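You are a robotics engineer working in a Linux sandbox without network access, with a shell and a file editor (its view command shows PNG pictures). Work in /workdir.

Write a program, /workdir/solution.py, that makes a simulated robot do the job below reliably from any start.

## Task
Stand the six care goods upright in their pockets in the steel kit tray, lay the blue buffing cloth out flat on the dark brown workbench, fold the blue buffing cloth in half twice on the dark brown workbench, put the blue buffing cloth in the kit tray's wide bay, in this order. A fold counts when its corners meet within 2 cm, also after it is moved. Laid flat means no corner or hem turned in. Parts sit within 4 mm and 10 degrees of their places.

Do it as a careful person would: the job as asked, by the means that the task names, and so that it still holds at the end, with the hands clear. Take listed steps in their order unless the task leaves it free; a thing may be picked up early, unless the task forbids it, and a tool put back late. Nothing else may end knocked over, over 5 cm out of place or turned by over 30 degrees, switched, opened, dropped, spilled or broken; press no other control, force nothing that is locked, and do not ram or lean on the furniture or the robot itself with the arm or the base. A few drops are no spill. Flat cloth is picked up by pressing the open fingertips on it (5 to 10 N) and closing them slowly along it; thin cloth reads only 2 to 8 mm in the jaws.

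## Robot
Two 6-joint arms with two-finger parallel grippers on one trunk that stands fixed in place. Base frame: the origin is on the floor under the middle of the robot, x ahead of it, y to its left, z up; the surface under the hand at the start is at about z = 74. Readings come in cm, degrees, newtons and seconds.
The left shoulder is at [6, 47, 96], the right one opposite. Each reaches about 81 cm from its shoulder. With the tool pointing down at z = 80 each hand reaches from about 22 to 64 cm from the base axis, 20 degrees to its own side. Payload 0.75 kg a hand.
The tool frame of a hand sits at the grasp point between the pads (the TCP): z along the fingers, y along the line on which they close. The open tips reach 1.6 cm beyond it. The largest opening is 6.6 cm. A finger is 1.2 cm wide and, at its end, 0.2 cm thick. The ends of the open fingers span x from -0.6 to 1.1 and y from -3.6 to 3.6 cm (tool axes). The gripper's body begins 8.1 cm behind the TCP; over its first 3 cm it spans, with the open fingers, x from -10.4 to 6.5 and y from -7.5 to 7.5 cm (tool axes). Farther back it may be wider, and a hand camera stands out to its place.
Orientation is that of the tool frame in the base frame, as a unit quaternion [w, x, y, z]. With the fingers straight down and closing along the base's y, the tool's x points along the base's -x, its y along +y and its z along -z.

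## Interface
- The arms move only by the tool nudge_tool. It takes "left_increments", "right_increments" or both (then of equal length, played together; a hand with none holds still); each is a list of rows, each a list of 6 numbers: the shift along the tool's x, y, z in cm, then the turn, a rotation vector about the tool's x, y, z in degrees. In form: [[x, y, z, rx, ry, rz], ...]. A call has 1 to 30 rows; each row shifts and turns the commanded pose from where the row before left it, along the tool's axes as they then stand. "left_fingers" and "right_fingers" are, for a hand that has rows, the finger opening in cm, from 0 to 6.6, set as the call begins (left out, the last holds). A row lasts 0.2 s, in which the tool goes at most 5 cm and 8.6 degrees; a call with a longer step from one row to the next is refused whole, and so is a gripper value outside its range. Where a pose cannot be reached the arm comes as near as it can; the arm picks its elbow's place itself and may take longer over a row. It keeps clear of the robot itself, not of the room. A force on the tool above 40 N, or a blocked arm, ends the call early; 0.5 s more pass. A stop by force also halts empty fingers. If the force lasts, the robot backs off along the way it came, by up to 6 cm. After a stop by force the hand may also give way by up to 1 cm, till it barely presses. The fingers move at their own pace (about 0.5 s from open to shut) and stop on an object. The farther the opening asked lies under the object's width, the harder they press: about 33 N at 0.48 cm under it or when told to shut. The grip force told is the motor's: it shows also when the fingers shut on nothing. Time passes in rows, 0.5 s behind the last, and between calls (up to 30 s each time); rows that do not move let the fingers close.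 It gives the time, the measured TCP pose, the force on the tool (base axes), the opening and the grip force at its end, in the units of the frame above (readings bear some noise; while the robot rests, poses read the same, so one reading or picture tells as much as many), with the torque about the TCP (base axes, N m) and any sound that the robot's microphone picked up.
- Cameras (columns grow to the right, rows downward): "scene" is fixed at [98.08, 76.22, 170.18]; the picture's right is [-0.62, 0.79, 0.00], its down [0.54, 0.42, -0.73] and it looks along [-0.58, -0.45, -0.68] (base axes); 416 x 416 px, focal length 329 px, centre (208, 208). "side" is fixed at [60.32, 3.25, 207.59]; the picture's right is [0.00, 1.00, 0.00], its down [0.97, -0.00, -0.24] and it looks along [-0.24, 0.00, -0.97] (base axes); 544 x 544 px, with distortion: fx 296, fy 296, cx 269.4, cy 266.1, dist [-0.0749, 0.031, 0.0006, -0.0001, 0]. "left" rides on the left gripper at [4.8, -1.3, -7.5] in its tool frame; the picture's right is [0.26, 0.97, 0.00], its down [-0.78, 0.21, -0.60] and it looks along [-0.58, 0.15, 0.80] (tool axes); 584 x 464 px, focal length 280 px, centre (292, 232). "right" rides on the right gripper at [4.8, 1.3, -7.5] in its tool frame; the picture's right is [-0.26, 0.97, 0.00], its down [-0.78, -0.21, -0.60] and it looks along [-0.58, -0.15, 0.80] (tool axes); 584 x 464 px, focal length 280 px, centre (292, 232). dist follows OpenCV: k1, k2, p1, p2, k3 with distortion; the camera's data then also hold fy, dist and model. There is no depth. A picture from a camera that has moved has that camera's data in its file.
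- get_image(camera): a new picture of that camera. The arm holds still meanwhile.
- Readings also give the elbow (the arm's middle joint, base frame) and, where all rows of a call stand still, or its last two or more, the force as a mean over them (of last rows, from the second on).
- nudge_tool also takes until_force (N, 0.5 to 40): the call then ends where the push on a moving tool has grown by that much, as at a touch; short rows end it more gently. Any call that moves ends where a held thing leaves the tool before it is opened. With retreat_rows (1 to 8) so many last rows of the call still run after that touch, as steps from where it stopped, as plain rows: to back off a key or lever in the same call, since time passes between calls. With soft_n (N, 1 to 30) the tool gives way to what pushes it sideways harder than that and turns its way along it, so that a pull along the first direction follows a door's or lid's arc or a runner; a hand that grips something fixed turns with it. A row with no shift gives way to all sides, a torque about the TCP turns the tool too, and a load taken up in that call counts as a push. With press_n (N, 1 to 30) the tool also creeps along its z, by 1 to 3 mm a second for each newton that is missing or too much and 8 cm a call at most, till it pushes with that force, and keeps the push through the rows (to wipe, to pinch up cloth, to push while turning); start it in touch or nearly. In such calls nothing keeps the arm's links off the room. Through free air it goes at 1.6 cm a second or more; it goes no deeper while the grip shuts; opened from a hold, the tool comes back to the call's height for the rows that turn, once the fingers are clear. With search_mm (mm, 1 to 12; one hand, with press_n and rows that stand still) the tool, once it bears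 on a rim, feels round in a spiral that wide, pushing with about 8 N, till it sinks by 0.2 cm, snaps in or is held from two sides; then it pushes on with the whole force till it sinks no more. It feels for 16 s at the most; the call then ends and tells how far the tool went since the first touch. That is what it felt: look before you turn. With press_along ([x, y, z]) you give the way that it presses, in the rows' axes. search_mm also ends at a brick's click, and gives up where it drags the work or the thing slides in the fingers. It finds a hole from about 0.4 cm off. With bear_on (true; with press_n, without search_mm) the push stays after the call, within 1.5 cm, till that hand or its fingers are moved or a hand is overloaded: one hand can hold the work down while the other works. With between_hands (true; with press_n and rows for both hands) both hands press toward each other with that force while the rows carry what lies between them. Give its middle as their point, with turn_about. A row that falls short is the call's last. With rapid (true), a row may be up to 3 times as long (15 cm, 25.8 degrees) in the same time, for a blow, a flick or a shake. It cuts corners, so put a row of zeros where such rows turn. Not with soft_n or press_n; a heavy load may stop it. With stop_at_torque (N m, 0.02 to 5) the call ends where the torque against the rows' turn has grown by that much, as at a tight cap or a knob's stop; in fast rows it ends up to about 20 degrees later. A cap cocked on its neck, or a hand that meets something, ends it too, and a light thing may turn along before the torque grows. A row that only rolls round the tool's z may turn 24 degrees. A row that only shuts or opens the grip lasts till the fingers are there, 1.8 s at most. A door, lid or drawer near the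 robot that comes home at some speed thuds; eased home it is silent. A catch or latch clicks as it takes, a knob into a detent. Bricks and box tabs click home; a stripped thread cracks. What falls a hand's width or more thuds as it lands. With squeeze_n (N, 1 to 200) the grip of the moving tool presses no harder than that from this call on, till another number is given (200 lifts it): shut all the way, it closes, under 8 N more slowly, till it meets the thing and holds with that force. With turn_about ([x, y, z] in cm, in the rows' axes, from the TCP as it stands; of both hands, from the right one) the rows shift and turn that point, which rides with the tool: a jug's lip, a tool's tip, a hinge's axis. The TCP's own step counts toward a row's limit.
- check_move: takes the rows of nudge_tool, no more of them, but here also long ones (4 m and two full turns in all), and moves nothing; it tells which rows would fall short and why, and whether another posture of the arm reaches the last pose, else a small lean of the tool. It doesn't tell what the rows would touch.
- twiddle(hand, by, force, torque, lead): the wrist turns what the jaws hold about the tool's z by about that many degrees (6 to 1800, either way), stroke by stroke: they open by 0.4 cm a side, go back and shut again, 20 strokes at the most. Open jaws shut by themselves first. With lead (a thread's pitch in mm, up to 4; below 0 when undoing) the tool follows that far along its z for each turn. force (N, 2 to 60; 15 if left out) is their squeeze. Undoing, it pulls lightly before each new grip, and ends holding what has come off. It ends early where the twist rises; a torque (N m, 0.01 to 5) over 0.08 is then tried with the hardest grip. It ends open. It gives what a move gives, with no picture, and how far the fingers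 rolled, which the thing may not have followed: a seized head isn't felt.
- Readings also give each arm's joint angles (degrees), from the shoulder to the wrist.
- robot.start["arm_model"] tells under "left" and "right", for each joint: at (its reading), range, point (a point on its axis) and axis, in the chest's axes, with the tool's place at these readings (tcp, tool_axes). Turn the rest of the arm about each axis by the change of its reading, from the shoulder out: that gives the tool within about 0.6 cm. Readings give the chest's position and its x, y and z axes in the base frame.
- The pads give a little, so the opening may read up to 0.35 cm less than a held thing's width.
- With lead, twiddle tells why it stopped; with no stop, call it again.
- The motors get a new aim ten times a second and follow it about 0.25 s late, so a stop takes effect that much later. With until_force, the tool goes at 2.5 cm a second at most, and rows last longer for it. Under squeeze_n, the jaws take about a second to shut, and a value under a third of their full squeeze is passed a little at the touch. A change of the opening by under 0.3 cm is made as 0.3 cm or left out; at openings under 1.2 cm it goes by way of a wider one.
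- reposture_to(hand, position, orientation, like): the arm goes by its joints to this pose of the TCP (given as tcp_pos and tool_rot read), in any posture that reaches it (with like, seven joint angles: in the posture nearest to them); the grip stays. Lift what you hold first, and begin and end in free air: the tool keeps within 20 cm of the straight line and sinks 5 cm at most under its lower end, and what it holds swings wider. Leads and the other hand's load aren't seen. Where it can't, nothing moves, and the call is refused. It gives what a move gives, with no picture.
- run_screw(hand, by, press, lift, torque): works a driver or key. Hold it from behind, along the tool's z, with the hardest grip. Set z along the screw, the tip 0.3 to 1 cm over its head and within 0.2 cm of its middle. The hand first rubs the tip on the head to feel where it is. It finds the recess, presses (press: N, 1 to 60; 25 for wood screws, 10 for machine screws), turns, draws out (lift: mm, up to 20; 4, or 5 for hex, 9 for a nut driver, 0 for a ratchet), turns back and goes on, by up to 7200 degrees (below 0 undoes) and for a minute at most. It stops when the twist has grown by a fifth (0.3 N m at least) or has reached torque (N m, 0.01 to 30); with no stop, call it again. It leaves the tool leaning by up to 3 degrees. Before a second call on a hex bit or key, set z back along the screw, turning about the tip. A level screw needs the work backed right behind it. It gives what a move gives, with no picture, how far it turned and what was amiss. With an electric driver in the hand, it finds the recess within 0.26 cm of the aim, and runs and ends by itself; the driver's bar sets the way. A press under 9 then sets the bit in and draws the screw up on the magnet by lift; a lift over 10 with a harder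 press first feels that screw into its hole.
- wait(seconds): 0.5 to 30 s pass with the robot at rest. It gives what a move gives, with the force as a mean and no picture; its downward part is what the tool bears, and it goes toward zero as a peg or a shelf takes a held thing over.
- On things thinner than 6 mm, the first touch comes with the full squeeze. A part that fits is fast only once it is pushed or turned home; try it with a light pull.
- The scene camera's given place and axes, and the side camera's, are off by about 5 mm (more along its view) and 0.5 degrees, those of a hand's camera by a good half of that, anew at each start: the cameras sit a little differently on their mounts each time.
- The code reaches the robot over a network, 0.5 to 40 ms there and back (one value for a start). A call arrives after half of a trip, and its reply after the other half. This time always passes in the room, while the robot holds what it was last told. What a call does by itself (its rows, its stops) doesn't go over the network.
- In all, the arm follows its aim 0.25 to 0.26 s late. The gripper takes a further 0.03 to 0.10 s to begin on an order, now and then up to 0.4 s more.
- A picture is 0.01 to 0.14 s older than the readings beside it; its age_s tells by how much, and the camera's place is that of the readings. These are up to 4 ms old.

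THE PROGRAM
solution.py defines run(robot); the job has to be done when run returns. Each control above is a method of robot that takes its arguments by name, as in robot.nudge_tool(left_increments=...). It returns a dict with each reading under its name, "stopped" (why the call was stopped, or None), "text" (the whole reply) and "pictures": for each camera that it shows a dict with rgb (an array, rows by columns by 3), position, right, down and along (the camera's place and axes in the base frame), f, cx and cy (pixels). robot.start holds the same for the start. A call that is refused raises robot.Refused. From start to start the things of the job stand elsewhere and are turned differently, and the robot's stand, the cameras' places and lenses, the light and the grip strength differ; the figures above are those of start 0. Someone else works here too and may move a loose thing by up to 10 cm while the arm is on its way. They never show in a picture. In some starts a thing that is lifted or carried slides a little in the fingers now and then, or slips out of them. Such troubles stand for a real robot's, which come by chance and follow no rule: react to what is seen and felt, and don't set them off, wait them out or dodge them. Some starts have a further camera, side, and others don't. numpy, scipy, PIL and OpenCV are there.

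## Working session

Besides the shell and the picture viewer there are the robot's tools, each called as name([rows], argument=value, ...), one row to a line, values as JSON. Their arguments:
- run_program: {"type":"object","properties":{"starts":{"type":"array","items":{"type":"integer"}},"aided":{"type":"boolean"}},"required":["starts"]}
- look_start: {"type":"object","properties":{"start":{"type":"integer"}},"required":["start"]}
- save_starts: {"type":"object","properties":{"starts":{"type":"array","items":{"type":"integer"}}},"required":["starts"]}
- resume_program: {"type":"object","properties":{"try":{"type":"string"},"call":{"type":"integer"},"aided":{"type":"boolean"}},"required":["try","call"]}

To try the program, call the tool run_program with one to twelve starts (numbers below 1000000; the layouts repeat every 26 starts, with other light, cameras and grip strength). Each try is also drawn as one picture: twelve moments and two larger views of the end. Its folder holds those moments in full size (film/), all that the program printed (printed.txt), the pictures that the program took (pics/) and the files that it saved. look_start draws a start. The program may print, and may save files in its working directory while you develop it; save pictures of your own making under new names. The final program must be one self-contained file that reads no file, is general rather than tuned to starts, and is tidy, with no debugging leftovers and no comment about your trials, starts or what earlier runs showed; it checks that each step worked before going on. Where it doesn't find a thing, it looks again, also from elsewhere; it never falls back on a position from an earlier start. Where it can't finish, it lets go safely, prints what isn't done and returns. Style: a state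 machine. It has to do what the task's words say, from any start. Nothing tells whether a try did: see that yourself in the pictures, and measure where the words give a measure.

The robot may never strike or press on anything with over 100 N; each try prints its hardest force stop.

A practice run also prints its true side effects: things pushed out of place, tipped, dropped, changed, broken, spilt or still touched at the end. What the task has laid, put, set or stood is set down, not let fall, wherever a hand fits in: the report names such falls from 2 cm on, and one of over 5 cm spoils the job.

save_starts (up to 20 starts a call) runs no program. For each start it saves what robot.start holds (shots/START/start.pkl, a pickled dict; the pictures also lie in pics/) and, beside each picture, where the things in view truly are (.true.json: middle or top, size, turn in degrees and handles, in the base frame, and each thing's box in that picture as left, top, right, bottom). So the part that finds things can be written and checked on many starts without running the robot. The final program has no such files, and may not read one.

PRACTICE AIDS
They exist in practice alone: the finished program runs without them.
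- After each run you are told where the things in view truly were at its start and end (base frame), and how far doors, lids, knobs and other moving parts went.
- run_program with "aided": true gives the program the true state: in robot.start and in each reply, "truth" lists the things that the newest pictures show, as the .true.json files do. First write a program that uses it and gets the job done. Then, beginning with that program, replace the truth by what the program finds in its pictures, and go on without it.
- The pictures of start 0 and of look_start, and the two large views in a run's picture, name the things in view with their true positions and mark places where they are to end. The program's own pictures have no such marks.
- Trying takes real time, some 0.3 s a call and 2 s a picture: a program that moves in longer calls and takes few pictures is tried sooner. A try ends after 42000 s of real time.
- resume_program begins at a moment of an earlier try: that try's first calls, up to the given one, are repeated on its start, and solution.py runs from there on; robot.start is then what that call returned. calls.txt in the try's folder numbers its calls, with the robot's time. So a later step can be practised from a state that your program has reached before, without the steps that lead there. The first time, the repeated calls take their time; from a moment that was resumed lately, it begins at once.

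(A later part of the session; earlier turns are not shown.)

```bash
cd /workdir && sed -n 1,290p src/h_hold.py
```

```text
# ---------------------------------------------------------------- holding the cloth

FINGERTIP = vec(0.35, 0, TIP)
JOINT_SOFTNESS = vec(0.16, 0.16, 0.19, 0.5, 0.5, 0.5)
LEANS = np.arange(0.0, 72.0)
SPREAD, SWEEP = 4.0, 1.5
CORNER_PATCH = box_points(*[np.arange(-2.5, 9, 1.4)] * 2, (0,))[:, :2]


def tips_at(point, R):
    return Pose(point - R @ FINGERTIP, R)


def lean_needed(arm, point, R, axis, reach):
    """The least turn of the tool about `axis` through its tips that brings the wrist within `reach`."""
    back = R @ (arm.model.wrist - FINGERTIP)
    along, angles = axis * (axis @ back), np.radians(LEANS)[:, None]
    wrists = point + along + (back - along) * np.cos(angles) + np.cross(axis, back) * np.sin(angles)
    wrists = arm.base_fault(arm.errors).local(wrists)
    bent = arm.model.posture(wrists)[:, 1] - arm.errors[1] < arm.model.limits[1, 1] - 2.5
    easy = bent & (np.linalg.norm(wrists - arm.shoulder, axis=1) < reach)
    return LEANS[easy.argmax() if easy.any() else -1]


def reaching(arm, point, R):
    """The tool with its tips at the point and axes R, leaning away from its shoulder as far as it has to."""
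    axis = np.cross(unit(flat(point - arm.shoulder)), UP)
    return tips_at(point, turn(lean_needed(arm, point, R, axis, 57.0) * axis) @ R)


@functools.lru_cache(maxsize=None)
def snug_cloud(opening):
    """The gripper's points without the corners of its body's bounds, which its rail and its brackets leave empty."""
    cloud = gripper_cloud(opening)
    return cloud[(np.abs(cloud[:, :2]) < (4.3, 3.1)).any(1)]


@functools.lru_cache(maxsize=None)
def gripper_tree():
    return spatial.cKDTree(gripper_cloud(SPREAD))


def arms_apart(joints):
    """The gap between the arms at the given joint angles."""
    if len(joints) < 2:
        return np.inf
    tools = [arm.tool_at(q) for arm, q in joints.items()]
    limbs = [np.linspace(tool.apply(arm.model.wrist), arm.model.chain(q + arm.errors[:6])[1][2], 7)
             for tool, (arm, q) in zip(tools, joints.items())]
    hands = gripper_tree().query(tools[0].local(tools[1].apply(gripper_cloud(SPREAD))))[0].min()
    forearms = [gripper_tree().query(tool.local(limb))[0].min() - 5.5 for tool, limb in zip(tools, limbs[::-1])]
    return min(hands, *forearms, spatial.distance.cdist(*limbs).min() - 11)


def passage(world, joints, stages, room=0.3, opening=3.0):
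    """The arms' joints after they have gone from `joints` through stages of poses, or None if they cannot."""
    joints = dict(joints)
    for stage in stages:
        for arm, pose in zip(joints, stage):
            path = arm.line([pose], 3.0, seed=joints[arm])
            if path is None or any(q[4] < 10 or abs(q[5]) > 172 for q in path):
                WHY['joints ' + arm.side] += 1
                return None
            if world.gaps(pose.apply(snug_cloud(opening)))[1:].min() < room:
                WHY['room %s %s' % (arm.side, 'walls foam plate bin rags t t t t t t t'.split()[world.gaps(pose.apply(snug_cloud(opening)))[1:].argmin()])] += 1
                return None
            joints[arm] = path[-1]
        if arms_apart(joints) < 1.5:
            WHY['apart'] += 1
            return None
    return joints


class Pinch:
    """How a hand sets its open fingertips on the cloth round a point, with its camera facing `yaw`.

    It leans about the line of its fingertips as far as reach and room ask; `joints` is None where no lean will do.
    A `roll` lets it reach farther, but then only one fingertip bears."""

    def __init__(self, world, arm, point, yaw, eye_distance=18.0, roll=0.0):
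        self.world, self.arm, self.point, self.yaw = world, arm, on_bench(point), yaw
        self.level, self.eye_distance, self.roll = pointing_down(yaw), eye_distance, roll
        axis, roll_axis = (np.cross(way * np.sign(way @ (self.point - arm.shoulder)), UP) for way in self.level.T[:2])
        rolled = turn(roll * roll_axis) @ self.level
        least, self.joints = lean_needed(arm, self.point, rolled, axis, 57.5), None
        for self.lean in [lean for lean in (least, least + 10, least + 20, least + 30) if lean <= 48] + [-5, -12, -24] * int(least == 0):
            R = turn(self.lean * axis) @ rolled
            edge = vec(0.5 * np.clip(-R[2, 0] / 0.15, -1, 1), 0, 0)
            self.tool = Pose(self.point + 0.2 * UP - R @ (FINGERTIP + edge), R)
            self.gap = min(world.gaps(self.tool.apply(snug_cloud(SPREAD)))[1:].min(), self.tool.apply(GRIPPER[-8:])[:, 2].min() - BENCH - 0.8)
            self.joints = arm.joints_for(self.tool, np.zeros(6)) if self.gap > 0.8 else None
            if self.joints is not None:
                break

    def shifted(self, shift):
        return Pinch(self.world, self.arm, self.point + shift, self.yaw, self.eye_distance, self.roll)

    def nudged(self, shift):
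        """The shifted pinch if the hand reaches it, else this one."""
        pinch = self.shifted(shift)
        return self if pinch.joints is None else pinch

    def sideways(self, way):
        """The direction in which the fingers close, as far as it goes that way."""
        closing = self.level[:, 1]
        return closing * np.clip(1.5 * closing @ unit(way), -1, 1)

    def pressing(self, force):
        """Joints at which the fingertips bear down with about that force."""
        return self.joints - 0.46 * force * JOINT_SOFTNESS * self.arm.model.jacobian(self.joints)[1][2]

    def lookout_joints(self):
        """Joints above the pinch at which the camera looks at its place, or None."""
        tool = Pose(self.point - self.tool.R @ self.arm.mount.apply(self.eye_distance * unit((0, -0.4, 1))), self.tool.R)
        for height in (8, 11, 14):
            tool = tool.shifted(over(BENCH + height, tool.apply(FINGERTIP)[2]) * UP)
            if self.world.gaps(tool.apply(gripper_cloud(OPEN))).min() > 1.0:
                return self.arm.joints_for(tool, self.joints)
        return None

    def cost(self):
        """How awkward the pinch is; infinite where the hand does not reach or fit, with some reach to spare."""
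        if self.joints is None or abs(self.joints[5]) > 165 or self.joints[4] < 12 or self.lookout_joints is None \
                or self.shifted(1.8 * unit(flat(self.point - self.arm.shoulder))).joints is None:
            return np.inf
        return (self.lean / 25) ** 2 + 0.6 * over(2.5, self.gap) + over(abs(self.joints[5]), 90) / 60


class Carry:
    """One or two hands that carry the cloth together, to stations: their middle's x, y and z, their turn and their span.

    A single hand leads the cloth away from a point `behind` it."""

    def __init__(self, pinches, behind=None):
        self.pinches, self.arms = pinches, [pinch.arm for pinch in pinches]
        self.behind = behind
        self.middle = np.mean([pinch.point for pinch in pinches], axis=0)
        self.line = pinches[0].point - (pinches[-1].point if behind is None else behind)
        self.station = vec(*self.middle[:2], BENCH + 2.2, 0, norm(pinches[0].point - pinches[-1].point))

    def tips(self, station):
        return [station[:3] + about_z(station[3]) @ unit(pinch.point - self.middle) * station[4] / 2 for pinch in self.pinches]

    def stages(self, stations, step=4.0):
        """The tools' poses on the way through the stations."""
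        fine = [self.station]
        for end in stations:
            change = np.abs(end - fine[-1])
            fine += list(np.linspace(fine[-1], end, int(max(norm(change[:3]), change[3] / 3, change[4] / 2) / step) + 2)[1:])
        return [[reaching(pinch.arm, tip, about_z(station[3]) @ pinch.level) for pinch, tip in zip(self.pinches, self.tips(station))]
                for station in fine[1:]]

    def passable(self, world, stations):
        return passage(world, {pinch.arm: pinch.joints for pinch in self.pinches}, self.stages(stations, 6.0)) is not None


@dataclasses.dataclass
class FaceGrip:
    """How a hand takes all the layers of a folded cloth near an open corner, `inset` from its `side` and `depth` inside its hem.

    A stroke raises the end into an arch. The hand then lies over, slides its lower finger in under the arch and shuts.
    It is `raised` through stations: how far inside the hem, how high, and how far lying over."""

    world: World
    arm: Arm
    stroker: Arm
    corner: np.ndarray
    inward: np.ndarray
    side: np.ndarray
    inset: float
    depth: float
    gathered: float
    raised: tuple
    facing: float
    askew: float

    ROLL, GAPE = 60.0, 6.0

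    def __post_init__(self):
        self.hem = self.corner - self.inset * self.side
        self.way = about_z(self.askew * np.cross(self.side, self.inward)[2]) @ self.inward
        self.level, self.axis = pointing_down(heading(self.way) + self.facing), np.cross(self.way, UP)

    def stroke(self):
        deep = (1.4 + OPEN / 2 * abs(self.way @ self.side)) / (self.way @ self.inward)
        return Pinch(self.world, self.stroker, self.hem + deep * self.way, heading(self.way) + 180 * (self.stroker is not self.arm), 20.0)

    def shifted(self, shift):
        return dataclasses.replace(self, corner=self.corner + shift)

    def pose(self, point, roll, spin=0.0):
        """The tool with its tips at a point, lying over by `roll` and turned about the vertical by `spin`."""
        return reaching(self.arm, point, about_z(spin) @ turn(roll * self.axis) @ self.level)

    def lower_tip(self, depth, height):
        """The open tool lying over with its lower fingertip so far inside the hem and above the bench."""
        R = turn(self.ROLL * self.axis) @ self.level
        return Pose(self.hem + depth * self.way + height * UP - R @ (FINGERTIP - vec(0, np.sign(R[2, 1]) * self.GAPE / 2, 0)), R)

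    def tip_of(self, tool):
        """How far inside the hem and above the bench the open tool's lower fingertip is."""
        tip = tool.apply(FINGERTIP - vec(0, np.sign(tool.R[2, 1]) * self.GAPE / 2, 0)) - self.hem
        return vec(tip @ self.way, tip[2])

    def lying_over(self):
        return [self.pose(self.hem - 3 * self.way + 5 * UP, 0.5 * self.ROLL), self.lower_tip(-2.2, 1.5), self.lower_tip(-1.6, 0.5)]

    def shut(self):
        return tips_at(self.hem + self.depth * self.way + 1.1 * UP, turn(48 * self.axis) @ self.level)

    def raising(self):
        return [self.pose(self.hem + inside * self.inward + height * UP, roll) for inside, height, roll in self.raised]

    def left_behind(self, view):
        """Whether a view shows a layer still lying where the raised end lay."""
        steps = box_points(np.arange(0.4, 2.9, 0.3), np.arange(-2.6, 3.6, 0.4), (0,))[:, :2]
        points = self.hem + 0.2 * UP + steps @ np.array([self.inward, self.side])
        cloth = on_chart(cloth_chart(view, CLOTH_POINTS), points)[view.shows(view.project(points))]
        P('  behind %.2f shown %.2f' % (cloth.sum() / max(len(cloth), 1), len(cloth) / len(points))); LOG[-1].update(tag='raised', zone=points)
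        return cloth.sum() > 0.3 * len(cloth) + 3

    def joints_when_in(self):
        """The joints with the finger under the arch, or None if the hand does not reach or fit on the way there."""
        if not np.isfinite(self.stroke.cost):
            WHY['stroke ' + self.arm.side] += 1
            return None
        poses = [*self.lying_over(), self.lower_tip(-1.1, -0.1), self.lower_tip(self.depth, 0.5)]
        joints = self.arm.joints_for(poses[0], np.zeros(6))
        return None if joints is None else passage(self.world, {self.arm: joints}, [[pose] for pose in poses], 1.0)


class Hands:
    """What the hands do with the cloth."""

    def __init__(self, body, calibration):
        self.body, self.calibration = body, calibration
        self.taken_at, self.pinches, self.blanks = {}, {}, {}

    def outlook(self, arm, joints):
        """The view that the open hand would have at these joints."""
        if arm not in self.blanks:
            self.body.set_fingers([arm], OPEN, squeeze_n=200)
            self.blanks[arm] = self.body.look(arm)
        view = copy.copy(self.blanks[arm])
        view.pose = arm.camera_at(joints)[0]
        return view

    def overlook(self, arm, points, eye=UP, clear=86.0, yaws=range(-100, 101, 50)):
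        """Joints from which a hand sees all the points well, and their middle as nearly as it can from the direction `eye`."""
        middle = points.mean(0)
        options = [q for aim in middle + box_points((-4, 0, 4), (-4, 0, 4), (0,))[::2] for q in arm.viewpoints(aim, (22, 27, 33, 40), clear, yaws)]
        if not options:
            raise Trouble("the %s hand cannot see the cloth" % arm.side)
        merit = lambda view: np.log(sharpness(view, points) + 1e-4).mean() - 8 * norm(flat(eye)) * norm(unit(view.pose.p - middle) - unit(eye))
        return max(options, key=lambda q: merit(self.outlook(arm, q)))

    def look_from(self, arm, joints):
        self.body.rise(arm, 84)
        self.body.travel(arm, joints, 86, OPEN)
        return self.body.look(arm)

    def look_for(self, sheet, arm, joints, point, radius):
        """Look from these joints. Returns the view and how far from its charted place it shows the cloth round a point."""
        view = self.look_from(arm, joints)
        shift = sheet.offset(view, point, radius)
        if shift is None:
            raise Trouble("the cloth does not lie as it was seen")
        return view, shift

    def beside_corner(self, arm, corner, ways):
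        """Joints from which a hand sees a corner whose hems run these ways from outside, so that it shows if it stands up."""
        return self.overlook(arm, corner + CORNER_PATCH @ ways, UP - 0.42 * ways.sum(0), yaws=range(-160, 161, 40))

    def glance(self, sheet, arm, corner, ways):
        """Look at the cloth's corner. Returns the view and how far from its charted place it shows it."""
        self.body.park(self.body.other(arm))
        return self.look_for(sheet, arm, self.beside_corner(arm, corner, ways), corner, 6.0)

    def sight(self, sheet, pinch, point):
        """From above a pinch, see how far from its charted place the cloth round a point lies."""
        return self.look_for(sheet, pinch.arm, pinch.lookout_joints, point, 6.0)[1]

    def sight_line(self, sheet, pinch, hem, guide):
        """The same for a pinch on the flat cloth's short hem, which `guide` leads to its place beside a white line."""
        view, shift = self.look_for(sheet, pinch.arm, pinch.lookout_joints, hem, 17.0)
```

```bash
cd /workdir && sed -n 290,551p src/h_hold.py
```

```text
        view, shift = self.look_for(sheet, pinch.arm, pinch.lookout_joints, hem, 17.0)
        return shift + guide(view, pinch.point + shift + 0.7 * unit(pinch.point - hem) + 0.2 * UP, 2.3)

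    def press(self, pinch, opening, force, approach=(4 * UP, 1.2 * UP)):
        """Set the fingertips down on the cloth; on the bench, that also tells how high they truly are."""
        body, arm = self.body, pinch.arm
        if pinch.joints is None:
            raise Trouble("the %s hand does not reach the cloth" % arm.side)
        body.move(arm, [pinch.tool.shifted(shift) for shift in approach], 2.5, opening)
        body.settle([arm], 0.22)
        self.slide([pinch], None, force)
        P('  pressed', arm.side, 'lean', pinch.lean, (arm.tool.p - pinch.tool.p).round(1), 'F', arm.force[2])
        if pinch.world.level_at(pinch.point) == BENCH:
            self.calibration.touch(arm, arm.tool.p[2] - pinch.tool.p[2] - 0.1)

    def slide(self, pinches, opening, force):
        """Set the fingers' opening while the hands go on to pinches close by, bearing down."""
        paths = {pinch.arm: np.linspace(pinch.arm.goal, pinch.pressing(force), 5)[1:] for pinch in pinches}
        self.body.follow(paths, opening, free=False, squeeze_n=60)

    def press_astride(self, pinch, force, guide):
        """Set the fingertips down, and again until `guide` sees them in their place. Returns the pinch then."""
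        self.press(pinch, CELL, force)
        for _ in range(3):
            shift = guide(self.body.look(pinch.arm), pinch.arm.tool.apply(FINGERTIP), 1.3)
            P('  centre', shift[:2].round(2))
            if norm(shift) < 0.22:
                break
            pinch = pinch.nudged(0.8 * shift)
            self.press(pinch, CELL, force)
        return pinch

    def pinch(self, pinch, inward, guide=None):
        """Press the open fingertips on the cloth, draw the outer one to the inner one and lift a little. Returns the pinch then.

        The closing fingers push the soft arm aside. It lifts from where it then is, since springing back would pleat the cloth."""
        body, arm = self.body, pinch.arm
        for force, least in ((7, 0.16), (9, 0.12)):
            if guide:
                pinch = self.press_astride(pinch, force, guide)
            else:
                self.press(pinch, SPREAD, force)
            shut = pinch.nudged(pinch.sideways(inward) * SPREAD / 2)
            self.taken_at[arm] = shut.tool
            with contextlib.suppress(Slip):
                self.slide([shut], 0.0, force)
            P('  aside', flat(arm.tool.p - shut.tool.p)[:2], (arm.tool.p - shut.tool.p)[2].round(2))
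            shut = shut.nudged(flat(arm.tool.p - shut.tool.p))
            with contextlib.suppress(Slip):
                body.follow({arm: [shut.pressing(4)] + (arm.line([shut.tool.shifted(2 * UP)], 1.0, seed=shut.joints) or [])}, 0.0, free=False)
            P('  pinched', arm.side, arm.opening, flat(arm.tool.p - shut.tool.p)[:2])
            if self.holding(arm, least):
                self.pinches[arm] = shut
                return shut
        raise Trouble("the %s hand does not get hold of the cloth" % arm.side)

    def arch(self, grip):
        """Gather the end into an arch that is high enough to stand by itself."""
        body, arm = self.body, grip.stroker
        self.press(grip.stroke, OPEN, 5.5)
        with contextlib.suppress(Slip):
            body.follow({arm: [arm.goal] * 2}, grip.gathered, free=False, squeeze_n=200)
        with contextlib.suppress(Slip):
            body.move(arm, [grip.stroke.tool.shifted(1.3 * UP)], 1.0, grip.gathered + 0.5, free=False)
        body.move(arm, [grip.stroke.tool.shifted(3.5 * UP)], 1.5, OPEN, free=False)

    def smooth(self, pinch, opening):
        """Press the fingertips astride an arch and part them, so that it lies flat again."""
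        self.set_down_on(pinch, opening)
        self.body.follow({pinch.arm: [pinch.arm.goal] * 3}, OPEN, free=False)
        self.body.move(pinch.arm, [pinch.tool.shifted(4 * UP)], 1.5, free=False)

    def astride(self, world, arm, point, way):
        """A pinch at the point with the fingers parting that way, or None if the hand does not reach or fit."""
        pinches = [Pinch(world, arm, point, heading(way) + facing) for facing in (90, -90)]
        pinches = [pinch for pinch in pinches if pinch.joints is not None and world.gaps(pinch.tool.apply(snug_cloud(OPEN)))[1:].min() > -0.1]
        P('  astride', [pinch.lean for pinch in pinches])
        return min(pinches, key=lambda pinch: abs(pinch.joints[5]), default=None)

    def smooth_along(self, world, arm, point, way):
        pinch = self.astride(world, arm, point, way)
        if pinch:
            self.smooth(pinch, 3.6)

    def crimp(self, world, arm, corner, inward):
        """Take the upward curl out of a corner by bending it the other way: gather it into a low arch, and part the fingers again."""
        body, pinch = self.body, self.astride(world, arm, corner + 2.75 * inward, inward)
        approach = (2 * inward + 4 * UP, 2 * inward + UP, 0.8 * UP)
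        if pinch and arm.line([pinch.tool.shifted(shift) for shift in approach], 2.5, seed=pinch.joints):
            self.come_over(pinch, SPREAD)
            self.press(pinch, SPREAD, 4.5, approach)
            V['crimp'] = np.random.default_rng().choice([0.8, 1.3]); P('  crimp', V['crimp'])  #D
            for opening in (SPREAD - V.get('crimp', 1.1), SPREAD + 0.4):
                with contextlib.suppress(Slip):
                    body.follow({arm: [arm.goal] * 2}, opening, free=False, squeeze_n=200)
            body.move(arm, [pinch.tool.shifted(4 * UP)], 1.5, free=False)

    def trace(self, world, arm, point, inward, stations):
        """Lead the shut fingertips through stations, each so far inward from a point and so high above it, if the hand fits there."""
        body, other = self.body, self.body.other(arm)
        for lean, yaw in itertools.product((0, 7, 14), heading(point - arm.shoulder) + vec(0, 45, -45, 90, -90, 135, -135)):
            above, *poses = (reaching(arm, point + inside * inward + height * UP, turn(vec(0, lean, 0)) @ pointing_down(yaw))
                             for inside, height in ((stations[0][0], 10), *stations, (stations[-1][0], 10)))
            joints = arm.joints_for(above, np.zeros(6))
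            if joints is not None and passage(world, {arm: joints, other: other.goal}, [[pose] for pose in poses], 0.3, 1.0):
                body.rise(arm, 84)
                body.travel(arm, joints, 84, 0.8)
                body.move(arm, poses[:1], 2.0)
                body.settle([arm], 0.25, 2)
                P('  pat', arm.side, lean, (arm.tool.p - poses[0].p).round(1), arm.force[2])
                body.move(arm, poses[1:-1], 0.7, free=False)
                P('  pat', arm.side, (arm.tool.p - poses[-2].p).round(1), arm.force[2])
                body.move(arm, poses[-1:], 2.0, free=False)
                return
        P('  no pat')

    def pat(self, world, arm, corner, inward, start):
        """Sweep a corner that may stand up or lie folded over outward, from so far inside it, and press it down."""
        self.trace(world, arm, corner, inward, ((start, 1.1), (start - 0.7, 0.9), (0.8, 0.9), (0.8, 0.0)))

    def stroke(self, pinches, force):
        """Take a hand that bears on the cloth along through pinches, and lift it."""
        arm, last = pinches[0].arm, pinches[-1].tool
        self.body.follow({arm: [pinch.pressing(force) for pinch in pinches + pinches[-1:]]}, free=False)
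        P('  stroke', arm.side, (arm.tool.p - last.p).round(1))
        self.body.move(arm, [last.shifted(2 * UP), last.shifted(5 * UP)], 1.5, free=False)

    def slide_under(self, grip):
        """Feel for the bench with the lower finger, and slide it along the bench in under the arch."""
        body, arm = self.body, grip.arm
        body.settle([arm], 0.2)
        CLOTH('arch', grip)
        body.move(arm, [grip.lower_tip(-1.4, -0.8)], 0.4, free=False)
        floor = grip.tip_of(arm.tool)[1]
        P('  touch', grip.tip_of(arm.tool), arm.force)
        body.move(arm, [grip.lower_tip(-1.2, floor - 0.25), grip.lower_tip(grip.depth - 1.1, floor - 0.25)], 0.5, free=False)
        P('  slid', grip.tip_of(arm.tool), arm.force)
        lag = np.clip(grip.depth - 1.1 - grip.tip_of(arm.tool)[0], 0, 1.2)
        body.move(arm, [grip.lower_tip(grip.depth - 1.1 + lag, floor - 0.1), grip.lower_tip(grip.depth, floor + 0.6)], 0.5, free=False)
        P('  in', grip.tip_of(arm.tool))

    def shut_on(self, grip, thickness):
        """Lie over, slide in, shut the fingers and raise the end. It is let go again if it is thinner than that or a layer stays behind."""
        body, arm = self.body, grip.arm
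        body.move(arm, grip.lying_over(), 2.5, grip.GAPE)
        self.slide_under(grip)
        body.follow({arm: arm.line([grip.shut()], 1.0, 3)}, 0.0, free=False)
        CLOTH('shut %.2f' % arm.opening, grip)
        held = arm.opening
        if thickness < held < 2.0:
            body.move(arm, grip.raising(), 2.0, free=False)
            if held > thickness + 0.04 or not grip.left_behind(body.look(arm)):
                CLOTH('raised %.2f' % arm.opening, grip, False)
                self.taken_at[arm], self.pinches[arm] = grip.shut(), None
                return
            CLOTH('raised %.2f' % arm.opening, grip, False)
            body.move(arm, grip.raising()[-2::-1] + [grip.shut()], 1.5, free=False)
        body.follow({arm: arm.line([grip.lower_tip(grip.depth - 0.5, 0.6)], 1.0, 3)}, grip.GAPE, free=False)
        raise Trouble("the fingers, at %.2f cm, do not hold all the layers" % held)

    def take_by_faces(self, sheet, grip, thickness):
        """Take a folded cloth's end, each hand after a look of its own, or else leave it smooth. Returns the grip as it then is."""
        body, arm, stroker = self.body, grip.arm, grip.stroker
        own, patch = None, grip.corner + CORNER_PATCH @ np.array([grip.inward, -grip.side])
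        if stroker is not arm:
            body.park(stroker)
            own = self.look_for(sheet, arm, self.overlook(arm, patch, clear=82), grip.corner, 6.0)[1]
        body.park(body.other(stroker))
        stroked = grip.shifted(self.sight(sheet, grip.stroke, grip.corner))
        self.arch(stroked)
        grip = stroked if own is None else grip.shifted(own)
        try:
            if own is not None:
                body.park(stroker)
                body.travel(arm, arm.joints_for(grip.lying_over()[0].shifted(5 * UP), np.zeros(6)), 86)
            self.shut_on(grip, thickness)
        except Trouble:
            if arm.tool.p[2] < BENCH + 6:
                body.move(arm, [grip.lower_tip(-2.2, 1.4), grip.lying_over()[0]], 1.0, grip.GAPE, free=False)
            body.park(body.other(stroker))
            self.smooth(stroked.stroke, 2.5)
            raise
        return grip

    def come_over(self, pinch, opening):
        self.body.rise(pinch.arm, 82)
        above = (pinch.arm.joints_for(pinch.tool.shifted(height * UP), pinch.joints) for height in (10, 7, 5, 4))
        self.body.travel(pinch.arm, next((q for q in above if q is not None), None), 84, opening)

    def set_down_on(self, pinch, opening, force=4.5):
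        """Come over a pinch and bear on the cloth there with the open fingertips."""
        self.come_over(pinch, opening)
        self.press(pinch, opening, force)

    def lay_down(self, arm, laying, leaving):
        """Take the cloth through the poses, open the fingers and withdraw."""
        self.body.move(arm, laying, 2.0, free=False)
        if not self.holding(arm):
            raise Trouble("the cloth has left the fingers")
        self.body.follow({arm: arm.line([laying[-1].shifted(0.45 * UP)], 1.0, 2)}, 2.2, free=False)
        self.taken_at.clear()
        self.body.move(arm, leaving, 1.5, free=False)

    def holding(self, arm, least=0.12):
        return arm in self.taken_at and least < arm.opening < 2.0

    def carry(self, carry, stations, step=2.5):
        self.body.move_both(dict(zip(carry.arms, zip(*carry.stages(stations)))), step, free=False)
        carry.station = stations[-1]
        if not all(self.holding(arm) for arm in carry.arms):
            raise Trouble("the cloth has left the fingers")

    def stretch(self, carry, step, most):
        """Part the hands until the cloth between them holds them back; let it come to rest at that span, and return it."""
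        while True:
            span = norm(np.subtract(*[arm.tool.apply(FINGERTIP) for arm in carry.arms]))
            P('  span %.1f lag %.2f' % (span, carry.station[4] - span))
            step = 1.2 if carry.station[4] - span > 0.45 else step
            if carry.station[4] - span > 0.75 or carry.station[4] + step > most:
                break
            self.carry(carry, [carry.station + vec(0, 0, 0, 0, step)])
        self.carry(carry, [vec(*carry.station[:4], span)])
        self.body.wait(1.0)
        return span

    def iron(self, strokes):
        """Land the fingertips and part them under pressure, so that the pinched pleats lie flat again."""
        fitting = [all(pinch.joints is not None for pinch in stroke) for stroke in strokes]
        P('  iron', fitting)
        self.body.move_both({landed.arm: [reaching(landed.arm, landed.point + 1.2 * UP, landed.level) if not fits
                                          else landed.tool.shifted(0.4 * UP)] for (landed, _), fits in zip(strokes, fitting)}, 1.5, free=False)
        for pinches, opening in zip(zip(*itertools.compress(strokes, fitting)), (None, SPREAD + 0.4)):
            self.slide(pinches, opening, 4)

    def let_go(self, carry, opening):
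        """Open the fingers and draw them up and away."""
        self.body.set_fingers(carry.arms, opening)
        self.taken_at.clear()
        paths = {}
        for arm, tip in zip(carry.arms, carry.tips(carry.station)):
            tool, away = arm.tool_at(arm.goal), unit(flat(arm.shoulder - tip)) * vec(np.clip((tip[0] - 28) / 8, 0, 1), 1, 1)
            paths[arm] = [tool.shifted(3 * UP + away), tool.shifted(10 * UP + 5 * away)]
        self.body.move_both(paths, 1.5, free=False)

    def put_back(self):
        """Lower what the hands hold to where they took it, let go, and rise."""
        body = self.body
        tools = {arm: tool for arm, tool in self.taken_at.items() if self.holding(arm, 0.02)}
        if tools:
            above = lambda arm: tools[arm].shifted(max(arm.tool.p[2] - tools[arm].p[2], 2) * UP)
            far = [arm for arm in tools if norm(flat(arm.tool.p - tools[arm].p)) > 8]
            if far and len(tools) == 1:
                body.rise(far[0], BENCH + 29)
            for stage in (above, lambda arm: tools[arm].shifted(0.8 * UP)):
                goals = {arm: arm.joints_for(stage(arm), np.zeros(6)) for arm in tools}
                if all(q is not None for q in goals.values()):
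                    count = max(len(arm.sweep(q)) for arm, q in goals.items())
                    body.follow({arm: np.linspace(arm.goal, q, 2 * count + 1)[1:] for arm, q in goals.items()}, free=False)
        body.set_fingers(body.arms, SPREAD, squeeze_n=200)
        self.taken_at.clear()
        for arm in body.arms:
            body.rise(arm)
```

```bash
cd /workdir && cat src/c_arm.py
```

```text
# ---------------------------------------------------------------- arms

class Trouble(Exception):
    """A step did not go as planned; the job looks again and decides anew."""


class Slip(Trouble):
    """A call ended early: what was held left the hand, or the hand met something."""


def box_points(xs, ys, zs):
    return np.array([(x, y, z) for x in xs for y in ys for z in zs], float)


def finger_points(side, opening):
    """Corners of one finger in the tool frame."""
    sections = ((TIP, -0.25, 0.95, 0.0, 0.2), (-3.1, -1.85, 1.9, 0.3, 2.2), (-5.9, -2.8, 2.7, 0.3, 2.4))
    return np.vstack([box_points((x0, x1), (side * (opening / 2 + y0), side * (opening / 2 + y1)), (z,))
                      for z, x0, x1, y0, y1 in sections])


GRIPPER = np.vstack([finger_points(-1, OPEN), finger_points(1, OPEN),
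                     box_points((-10.4, 6.5), (-7.5, 7.5), (-8.1, -11.1))])


def finger_edges(opening):
    """Points on the fingertips' outline as the hand's camera sees it: points, tangents, outward directions."""
    rows = []
    for side in (-1, 1):
        y = opening / 2 + 0.013
        for start, along, length, outward in (
                (vec(0.855, side * y, TIP), vec(-1, 0, 0), 1.015, vec(0, -side, 0)),
                (vec(-0.16, side * y, TIP), vec(-0.341, side * 0.089, -1), 4.5, vec(0, -side, 0)),
                (vec(0.855, side * (y + 0.153), TIP), vec(0.202, side * 0.427, -1), 3.5, vec(1, 0, 0))):
            rows += [(start + along * length * share, unit(along), outward) for share in np.linspace(0.15, 0.85, 14)]
    return [np.array(column) for column in zip(*rows)]


class Arm:
    """One arm: where it is read, where it truly is, and what to command to bring it somewhere.

    `errors` are the calibrated faults of the chain from the base to the camera: six joint offsets,
    the last link's shift and turn, and the base's shift and tilt."""

    ERROR_SPREAD = vec(1.2, 0.8, 0.5, 3, 3, 3, 0.3, 0.3, 0.4, 0.35, 0.35, 0.35, 0.9, 0.9, 0.4, 0.7, 0.7)
    JOINT_MARGIN = vec(5, 0.7, 5, 5, 5, 5)
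    JOINT_PLAY = vec(0.08, 0.08, 0.08, 0.2, 0.25, 0.3)

    def __init__(self, side, start):
        self.side = side
        self.sign = 1 if side == "left" else -1
        chest = Pose(start["chest position"], Rotation.from_matrix(np.array(start["chest axes"]).T).as_matrix())
        self.model = Kinematics(start["arm_model"][side], chest)
        self.shoulder = self.model.shoulder
        self.note(start)
        self.given_mount = self.read.inverse() @ View(start["pictures"][side]).pose
        self.mount = self.given_mount
        self.errors = np.zeros(len(self.ERROR_SPREAD))
        self.command, self.aim, self.goal = self.read, self.q.copy(), self.q.copy()
        self.drift = np.zeros(6)
        self.give = np.column_stack([(0, 0.16, 0.19, 0.5, 0.5, 0), (0.24, 0.55, 0.45, 0.17, 0.15, 0.23)])
        self.give_doubt = [np.diag(vec(sag, 0.15) ** 2) for sag in (0.01, 0.04, 0.04, 0.3, 0.3, 0.01)]

    def note(self, reply):
        self.read = Pose(reply[self.side + "_tcp_pos"], from_quaternion(reply[self.side + "_tool_rot"]))
        joints = np.array(reply[self.side + "_joint angles"])[self.model.used]
        finer = self.model.inverse(self.read, joints)
        self.q = finer if finer is not None and np.abs(finer - joints).max() < 0.5 else joints
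        self.force = np.array(reply[self.side + "_wrist_force"], float)
        self.opening = reply[self.side + "_opening"]
        self.grip = reply[self.side + "_gripper_force"]

    # true poses

    def base_fault(self, errors):
        tilt = turn([errors[15], errors[16], 0.0])
        return Pose(errors[12:15] + self.shoulder - tilt @ self.shoulder, tilt)

    def camera_at(self, q, errors=None):
        """The camera's true pose at joint readings q, and its twist for a unit of each error."""
        errors = self.errors if errors is None else errors
        tool, points, axes = self.model.chain(q + errors[:6])
        camera = tool @ self.given_mount.moved(errors[6:12])
        spin = lambda axes, about: np.vstack([np.radians(np.cross(axes, camera.p - about)).T, axes.T])
        slide = lambda axes: np.vstack([axes.T, np.zeros((3, 3))])
        slope = np.hstack([spin(axes, points), slide(tool.R.T), spin(tool.R.T, camera.p),
                           slide(np.eye(3)), spin(np.eye(3)[:2], self.shoulder)])
        return self.base_fault(errors) @ camera, slope

    def last_link(self):
        return self.given_mount.moved(self.errors[6:12]) @ self.mount.inverse()

    def tool_at(self, q):
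        return self.base_fault(self.errors) @ self.model.forward(q + self.errors[:6]) @ self.last_link()

    @property
    def tool(self):
        return self.tool_at(self.q)

    def joints_for(self, pose, seed=None):
        """Joint readings at which the tool truly stands at `pose`, or None if that is out of easy reach."""
        plain = self.base_fault(self.errors).inverse() @ pose @ self.last_link().inverse()
        q = self.model.solve(plain, (self.goal if seed is None else seed) + self.errors[:6])
        if q is None:
            return None
        q = q - self.errors[:6]
        low, high = self.model.limits.T + np.outer((1, -1), self.JOINT_MARGIN)
        easy = (q > low).all() and (q < high).all() and q[2] > 18 and q[4] > 8 and abs(q[3]) < 110 + 1.5 * np.clip(q[4] - 15, 0, 17)
        return q if easy else None

    def viewpoints(self, point, distances, clear=85.0, yaws=(0, -50, 50, -100, 100)):
        """Joints at which the camera looks at a point from behind the fingers, the nearest and steepest first."""
        outward = heading(point - self.shoulder)
        for distance, yaw, lean in itertools.product(distances, yaws, (0, 12, 24, -15)):
            R = pointing_down(outward + yaw, lean)
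            tool = Pose(point - R @ self.mount.apply(distance * unit((0, -0.28, 1))), R)
            q = self.joints_for(tool, np.zeros(6))
            if q is not None and tool.apply(GRIPPER)[:, 2].min() > clear and tool.p[0] > 22:
                yield q

    # sag and friction

    def loads(self, q):
        """Rough gravity torque on each joint."""
        tool, points, axes = self.model.chain(q)
        masses = ((0.8, (points[1] + points[2]) / 2, 1), (0.6, (points[2] + points[4]) / 2, 2),
                  (0.9, points[4] + (tool.p - points[4]) * 0.42 - tool.R[:, 0], 5))
        torque = np.zeros(6)
        for mass, centre, last in masses:
            lever = np.cross(centre - points[:last + 1], UP)
            torque[:last + 1] -= 0.0981 * mass * (lever * axes[:last + 1]).sum(1)
        return torque

    def aim_for(self, q, drift):
        """Joint command that brings the joints to q, when they last moved the way of `drift` (-1 to 1)."""
        return q - self.give[:, 0] * self.loads(q) + self.give[:, 1] * drift

    def learn_give(self, moved):
        """Refine sag and friction from where the joints came to rest in free air."""
        loads = self.loads(self.q)
        for i in np.flatnonzero(moved & (np.abs(self.drift) > 0.95)):
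            feature = vec(loads[i], -self.drift[i])
            doubt = self.give_doubt[i]
            gain = doubt @ feature / (feature @ doubt @ feature + 0.25 ** 2)
            self.give[i] += gain * np.clip(self.q[i] - self.aim[i] - self.give[i] @ feature, -0.8, 0.8)
            self.give_doubt[i] = doubt - np.outer(gain, feature @ doubt)

    def row_to(self, aim):
        """The row that takes the command to the joint aim, or as far toward it as a row can go."""
        twist = self.command.twist_to(self.model.forward(aim))
        aim = self.aim + (aim - self.aim) / max(1, norm(twist[:3]) / 4.8, norm(twist[3:]) / 8.2)
        pose = self.model.forward(aim)
        step = self.command.inverse() @ pose
        self.command, self.aim = pose, aim
        return [float(v) for v in (*step.p, *turn_of(step.R))]

    def rows_along(self, joints):
        rows = []
        for q in joints:
            self.drift = np.clip(self.drift + (q - self.goal) / 0.15, -1, 1)
            self.goal = q
            rows.append(self.row_to(self.aim_for(q, self.drift)))
        return rows

    def line(self, poses, step, count=None, seed=None):
        """Joints along straight lines from the present goal through the poses, or None."""
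        q = self.goal if seed is None else seed
        here, joints = self.tool_at(q), []
        for pose in poses:
            pieces = count or self.pieces(here, pose, step)
            for share in np.arange(1, pieces + 1) / pieces:
                q, before = self.joints_for(here.toward(pose, share), q), q
                if q is None or np.abs(q - before).max() > 40:
                    return None
                joints.append(q)
            here = pose
        return joints

    @staticmethod
    def pieces(here, there, step):
        twist = here.twist_to(there)
        return max(1, int(np.ceil(max(norm(twist[:3]) / step, norm(twist[3:]) / min(7.0, 3.5 * step)))))

    def sweep(self, q, seed=None):
        """Joints along a straight line in joint space, in steps that a row allows."""
        start = self.goal if seed is None else seed
        probes = [self.model.forward(start + (q - start) * share) for share in np.linspace(0, 1, 7)]
        count = 6 * max(norm(a.twist_to(b)[:3]) / 3.8 for a, b in zip(probes, probes[1:]))
        count = int(np.ceil(max(count, 6 * max(norm(a.twist_to(b)[3:]) / 7 for a, b in zip(probes, probes[1:])), 1)))
        return [start + (q - start) * share for share in np.arange(1, count + 1) / count]


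class Body:
    """The robot: moves of one or both arms, grips and pictures."""

    def __init__(self, robot):
        self.robot = robot
        self.left, self.right = Arm("left", robot.start), Arm("right", robot.start)
        self.arms = (self.left, self.right)
        self.fixed_cameras = [name for name in ("side", "scene") if name in robot.start["pictures"]]
        self.bench_tints, self.clock = {}, robot.start["clock"]

    def other(self, arm):
        return self.right if arm is self.left else self.left

    def note(self, reply):
        self.clock = reply["clock"]
        for arm in self.arms:
            arm.note(reply)

    def synchronise(self, arm, lift=0.0):
        """Make the command a known pose again, close to where the arm stands."""
        for rise in (lift, lift + 1.5, lift + 4.0):
            q = arm.model.inverse(arm.read.shifted(rise * UP), arm.q)
            if q is None:
                continue
            aim = arm.aim_for(q, np.zeros(6))
            pose = arm.model.forward(aim)
            like = np.insert(aim, 2, 0.0).tolist()
            try:
                self.note(self.robot.reposture_to(hand=arm.side, position=pose.p.tolist(),
                                                  orientation=to_quaternion(pose.R), like=like))
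            except self.robot.Refused:
                continue
            arm.command, arm.aim, arm.goal, arm.drift = pose, aim, q, np.zeros(6)
            return
        arm.goal, arm.drift = arm.q.copy(), np.zeros(6)
        arm.aim = arm.aim_for(arm.q, arm.drift)
        arm.command = arm.model.forward(arm.aim)

    def send(self, rows, fingers=None, **options):
        """Play rows, given for each arm, together; raises Slip if a call ends early."""
        length = max(len(own) for own in rows.values())
        for first in range(0, length, 30):
            call = dict(options)
            for arm, own in rows.items():
                call[arm.side + "_increments"] = (own + [[0.0] * 6] * (length - len(own)))[first:first + 30]
                if fingers is not None:
                    call[arm.side + "_fingers"] = float(fingers)
            try:
                reply = self.robot.nudge_tool(**call)
                self.note(reply)
                stopped = reply["stopped"] or next((key for key in reply if "out of reach" in key), None)
            except self.robot.Refused as refusal:
                stopped = str(refusal)
            if stopped:
                for arm in rows:
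                    self.synchronise(arm, 0.5)
                raise Slip(stopped)

    def follow(self, joints, fingers=None, free=True, **options):
        """Take each arm along its list of joint readings."""
        if any(path is None for path in joints.values()):
            raise Trouble("the hand cannot go there")
        before = {arm: arm.q for arm in joints}
        self.send({arm: arm.rows_along(path) for arm, path in joints.items()}, fingers, **options)
        if free:
            for arm in joints:
                arm.learn_give(np.abs(arm.q - before[arm]) > 1.5)

    def move(self, arm, poses, step=3.0, fingers=None, free=True):
        """Take the tool along straight lines through the poses."""
        self.follow({arm: arm.line(poses, step)}, fingers, free)

    def move_both(self, poses, step=3.0, fingers=None, free=True):
        """Take several tools along straight lines through their poses, in step with each other."""
        joints = {arm: [arm.goal] for arm in poses}
        for stage in zip(*poses.values()):
            count = max(arm.pieces(arm.tool_at(joints[arm][-1]), pose, step) for arm, pose in zip(poses, stage))
            for arm, pose in zip(poses, stage):
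                part = arm.line([pose], step, count, joints[arm][-1])
                if part is None:
                    raise Trouble("the %s hand cannot go there" % arm.side)
                joints[arm] += part
        self.follow({arm: path[1:] for arm, path in joints.items()}, fingers, free)

    def travel(self, arm, q, clear=87.0, fingers=None):
        """Swing the arm by its joints to q, raising it on the way so that the gripper stays above `clear`."""
        if q is None:
            raise Trouble("the %s hand cannot go there" % arm.side)
        lowest = lambda joints: arm.tool_at(joints).apply(GRIPPER)[:, 2].min()
        clear = min(clear, lowest(arm.goal) - 0.3, lowest(q) - 0.3)
        for raised in (0, 6, 12, 18, 26, 36):
            middle = (arm.goal + q) / 2 - vec(0, raised, 0, 0, 0, 0)
            path = arm.sweep(middle) + arm.sweep(q, middle) if raised else arm.sweep(q)
            if min(lowest(joints) for joints in path) >= clear:
                break
        self.follow({arm: path}, fingers)

    def park(self, arm):
        """Take the hand up and out to its own side."""
        pose = Pose(vec(24, 66 * arm.sign, 106), pointing_down(45 * arm.sign))
        if norm(arm.tool.p - pose.p) > 5:
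            self.rise(arm)
            self.travel(arm, arm.joints_for(pose, np.zeros(6)))

    def rise(self, arm, clear=85.0):
        """Lift the hand straight up until the whole gripper is above `clear`."""
        tool = arm.tool_at(arm.goal)
        lacking = clear - tool.apply(GRIPPER)[:, 2].min()
        if lacking > 0.5:
            joints = arm.line([tool.shifted(lacking * UP)], 2.5) or arm.sweep(arm.goal - vec(0, lacking * 1.2, 0, 0, 0, 0))
            self.follow({arm: joints}, free=False)

    def settle(self, arms, tolerance, tries=4):
        """Work against friction until each tool is within `tolerance` of its goal."""
        for _ in range(tries):
            rows = {}
            for arm in arms:
                miss = arm.goal - arm.q
                if norm(arm.tool.apply([0, 0, 3]) - arm.tool_at(arm.goal).apply([0, 0, 3])) > tolerance:
                    turned = (np.abs(miss) > 0.12) & (miss * arm.drift < 0)
                    wanted = np.where(turned, np.sign(miss), arm.drift)
                    aim = arm.aim + np.clip(miss, -3, 3) * 0.9 + 0.6 * arm.give[:, 1] * (wanted - arm.drift)
                    arm.drift = wanted
                    rows[arm] = [arm.row_to(aim)]
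            if not rows:
                return
            self.send(rows)

    def fingers(self, arms, opening, **options):
        """Open or shut the fingers, with the joints eased first so that the jolt does not move them on."""
        for arm in arms:
            arm.drift = np.zeros(6)
        self.send({arm: [arm.row_to(arm.aim_for(arm.goal, arm.drift))] for arm in arms})
        self.set_fingers(arms, opening, **options)

    def set_fingers(self, arms, opening, **options):
        self.send({arm: [[0.0] * 6] for arm in arms}, opening, **options)

    def wait(self, seconds):
        self.note(self.robot.wait(seconds=seconds))

    def picture(self, camera):
        view = View(self.robot.get_image(camera=camera)["pictures"][camera])
        tints = self.bench_tints.setdefault(camera, [])
        if len(tints) < 12:
            tints += [tint for tint in [view.measure_bench()] if tint is not None]
        if tints:
            view.bench_tint = np.median(tints, axis=0)
        return view

    def look(self, arm):
        """A picture from a hand's camera at its calibrated pose, with the fingers masked."""
        view = self.picture(arm.side)
        view.q = arm.q.copy()
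        view.pose = arm.camera_at(arm.q)[0]
        tool = arm.tool
        for side in (-1, 1):
            view.hide(tool.apply(finger_points(side, arm.opening)), 18 if arm.mount is arm.given_mount else 6)
        return view


def fit_mount(arm, views):
    """The camera's true place on the gripper, from the open fingers' outline in several pictures."""
    view = copy.copy(views[0])
    brightest = np.percentile([v.shade for v in views], 80, axis=0).astype(np.float32)
    points, tangents, outward = finger_edges(OPEN)
    fault = np.zeros(6)
    for reach in (24, 14, 8, 4, 3):
        view.pose = arm.given_mount.moved(fault)
        pixels, normals = view.normals(points, tangents, outward)
        steps, values = profiles(brightest, pixels, normals, reach + 1)
        offsets, found = peaks(steps[1:-1], values[:, 2:] - values[:, :-2], 0.05, 0.4, np.diff(np.exp(values))[:, 1:])
        edges = pixels + offsets[:, None] * normals

        def misses(x):
            seen = view.pixels(arm.given_mount.moved(x).local(points))
            return ((seen - edges) * normals).sum(1)[found] / (reach / 4)

        fault = robust_fit(misses, fault, spread(0.3, 0.3, 0.4, 0.3, 0.3, 0.3))[0]
    return arm.given_mount.moved(fault)
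```

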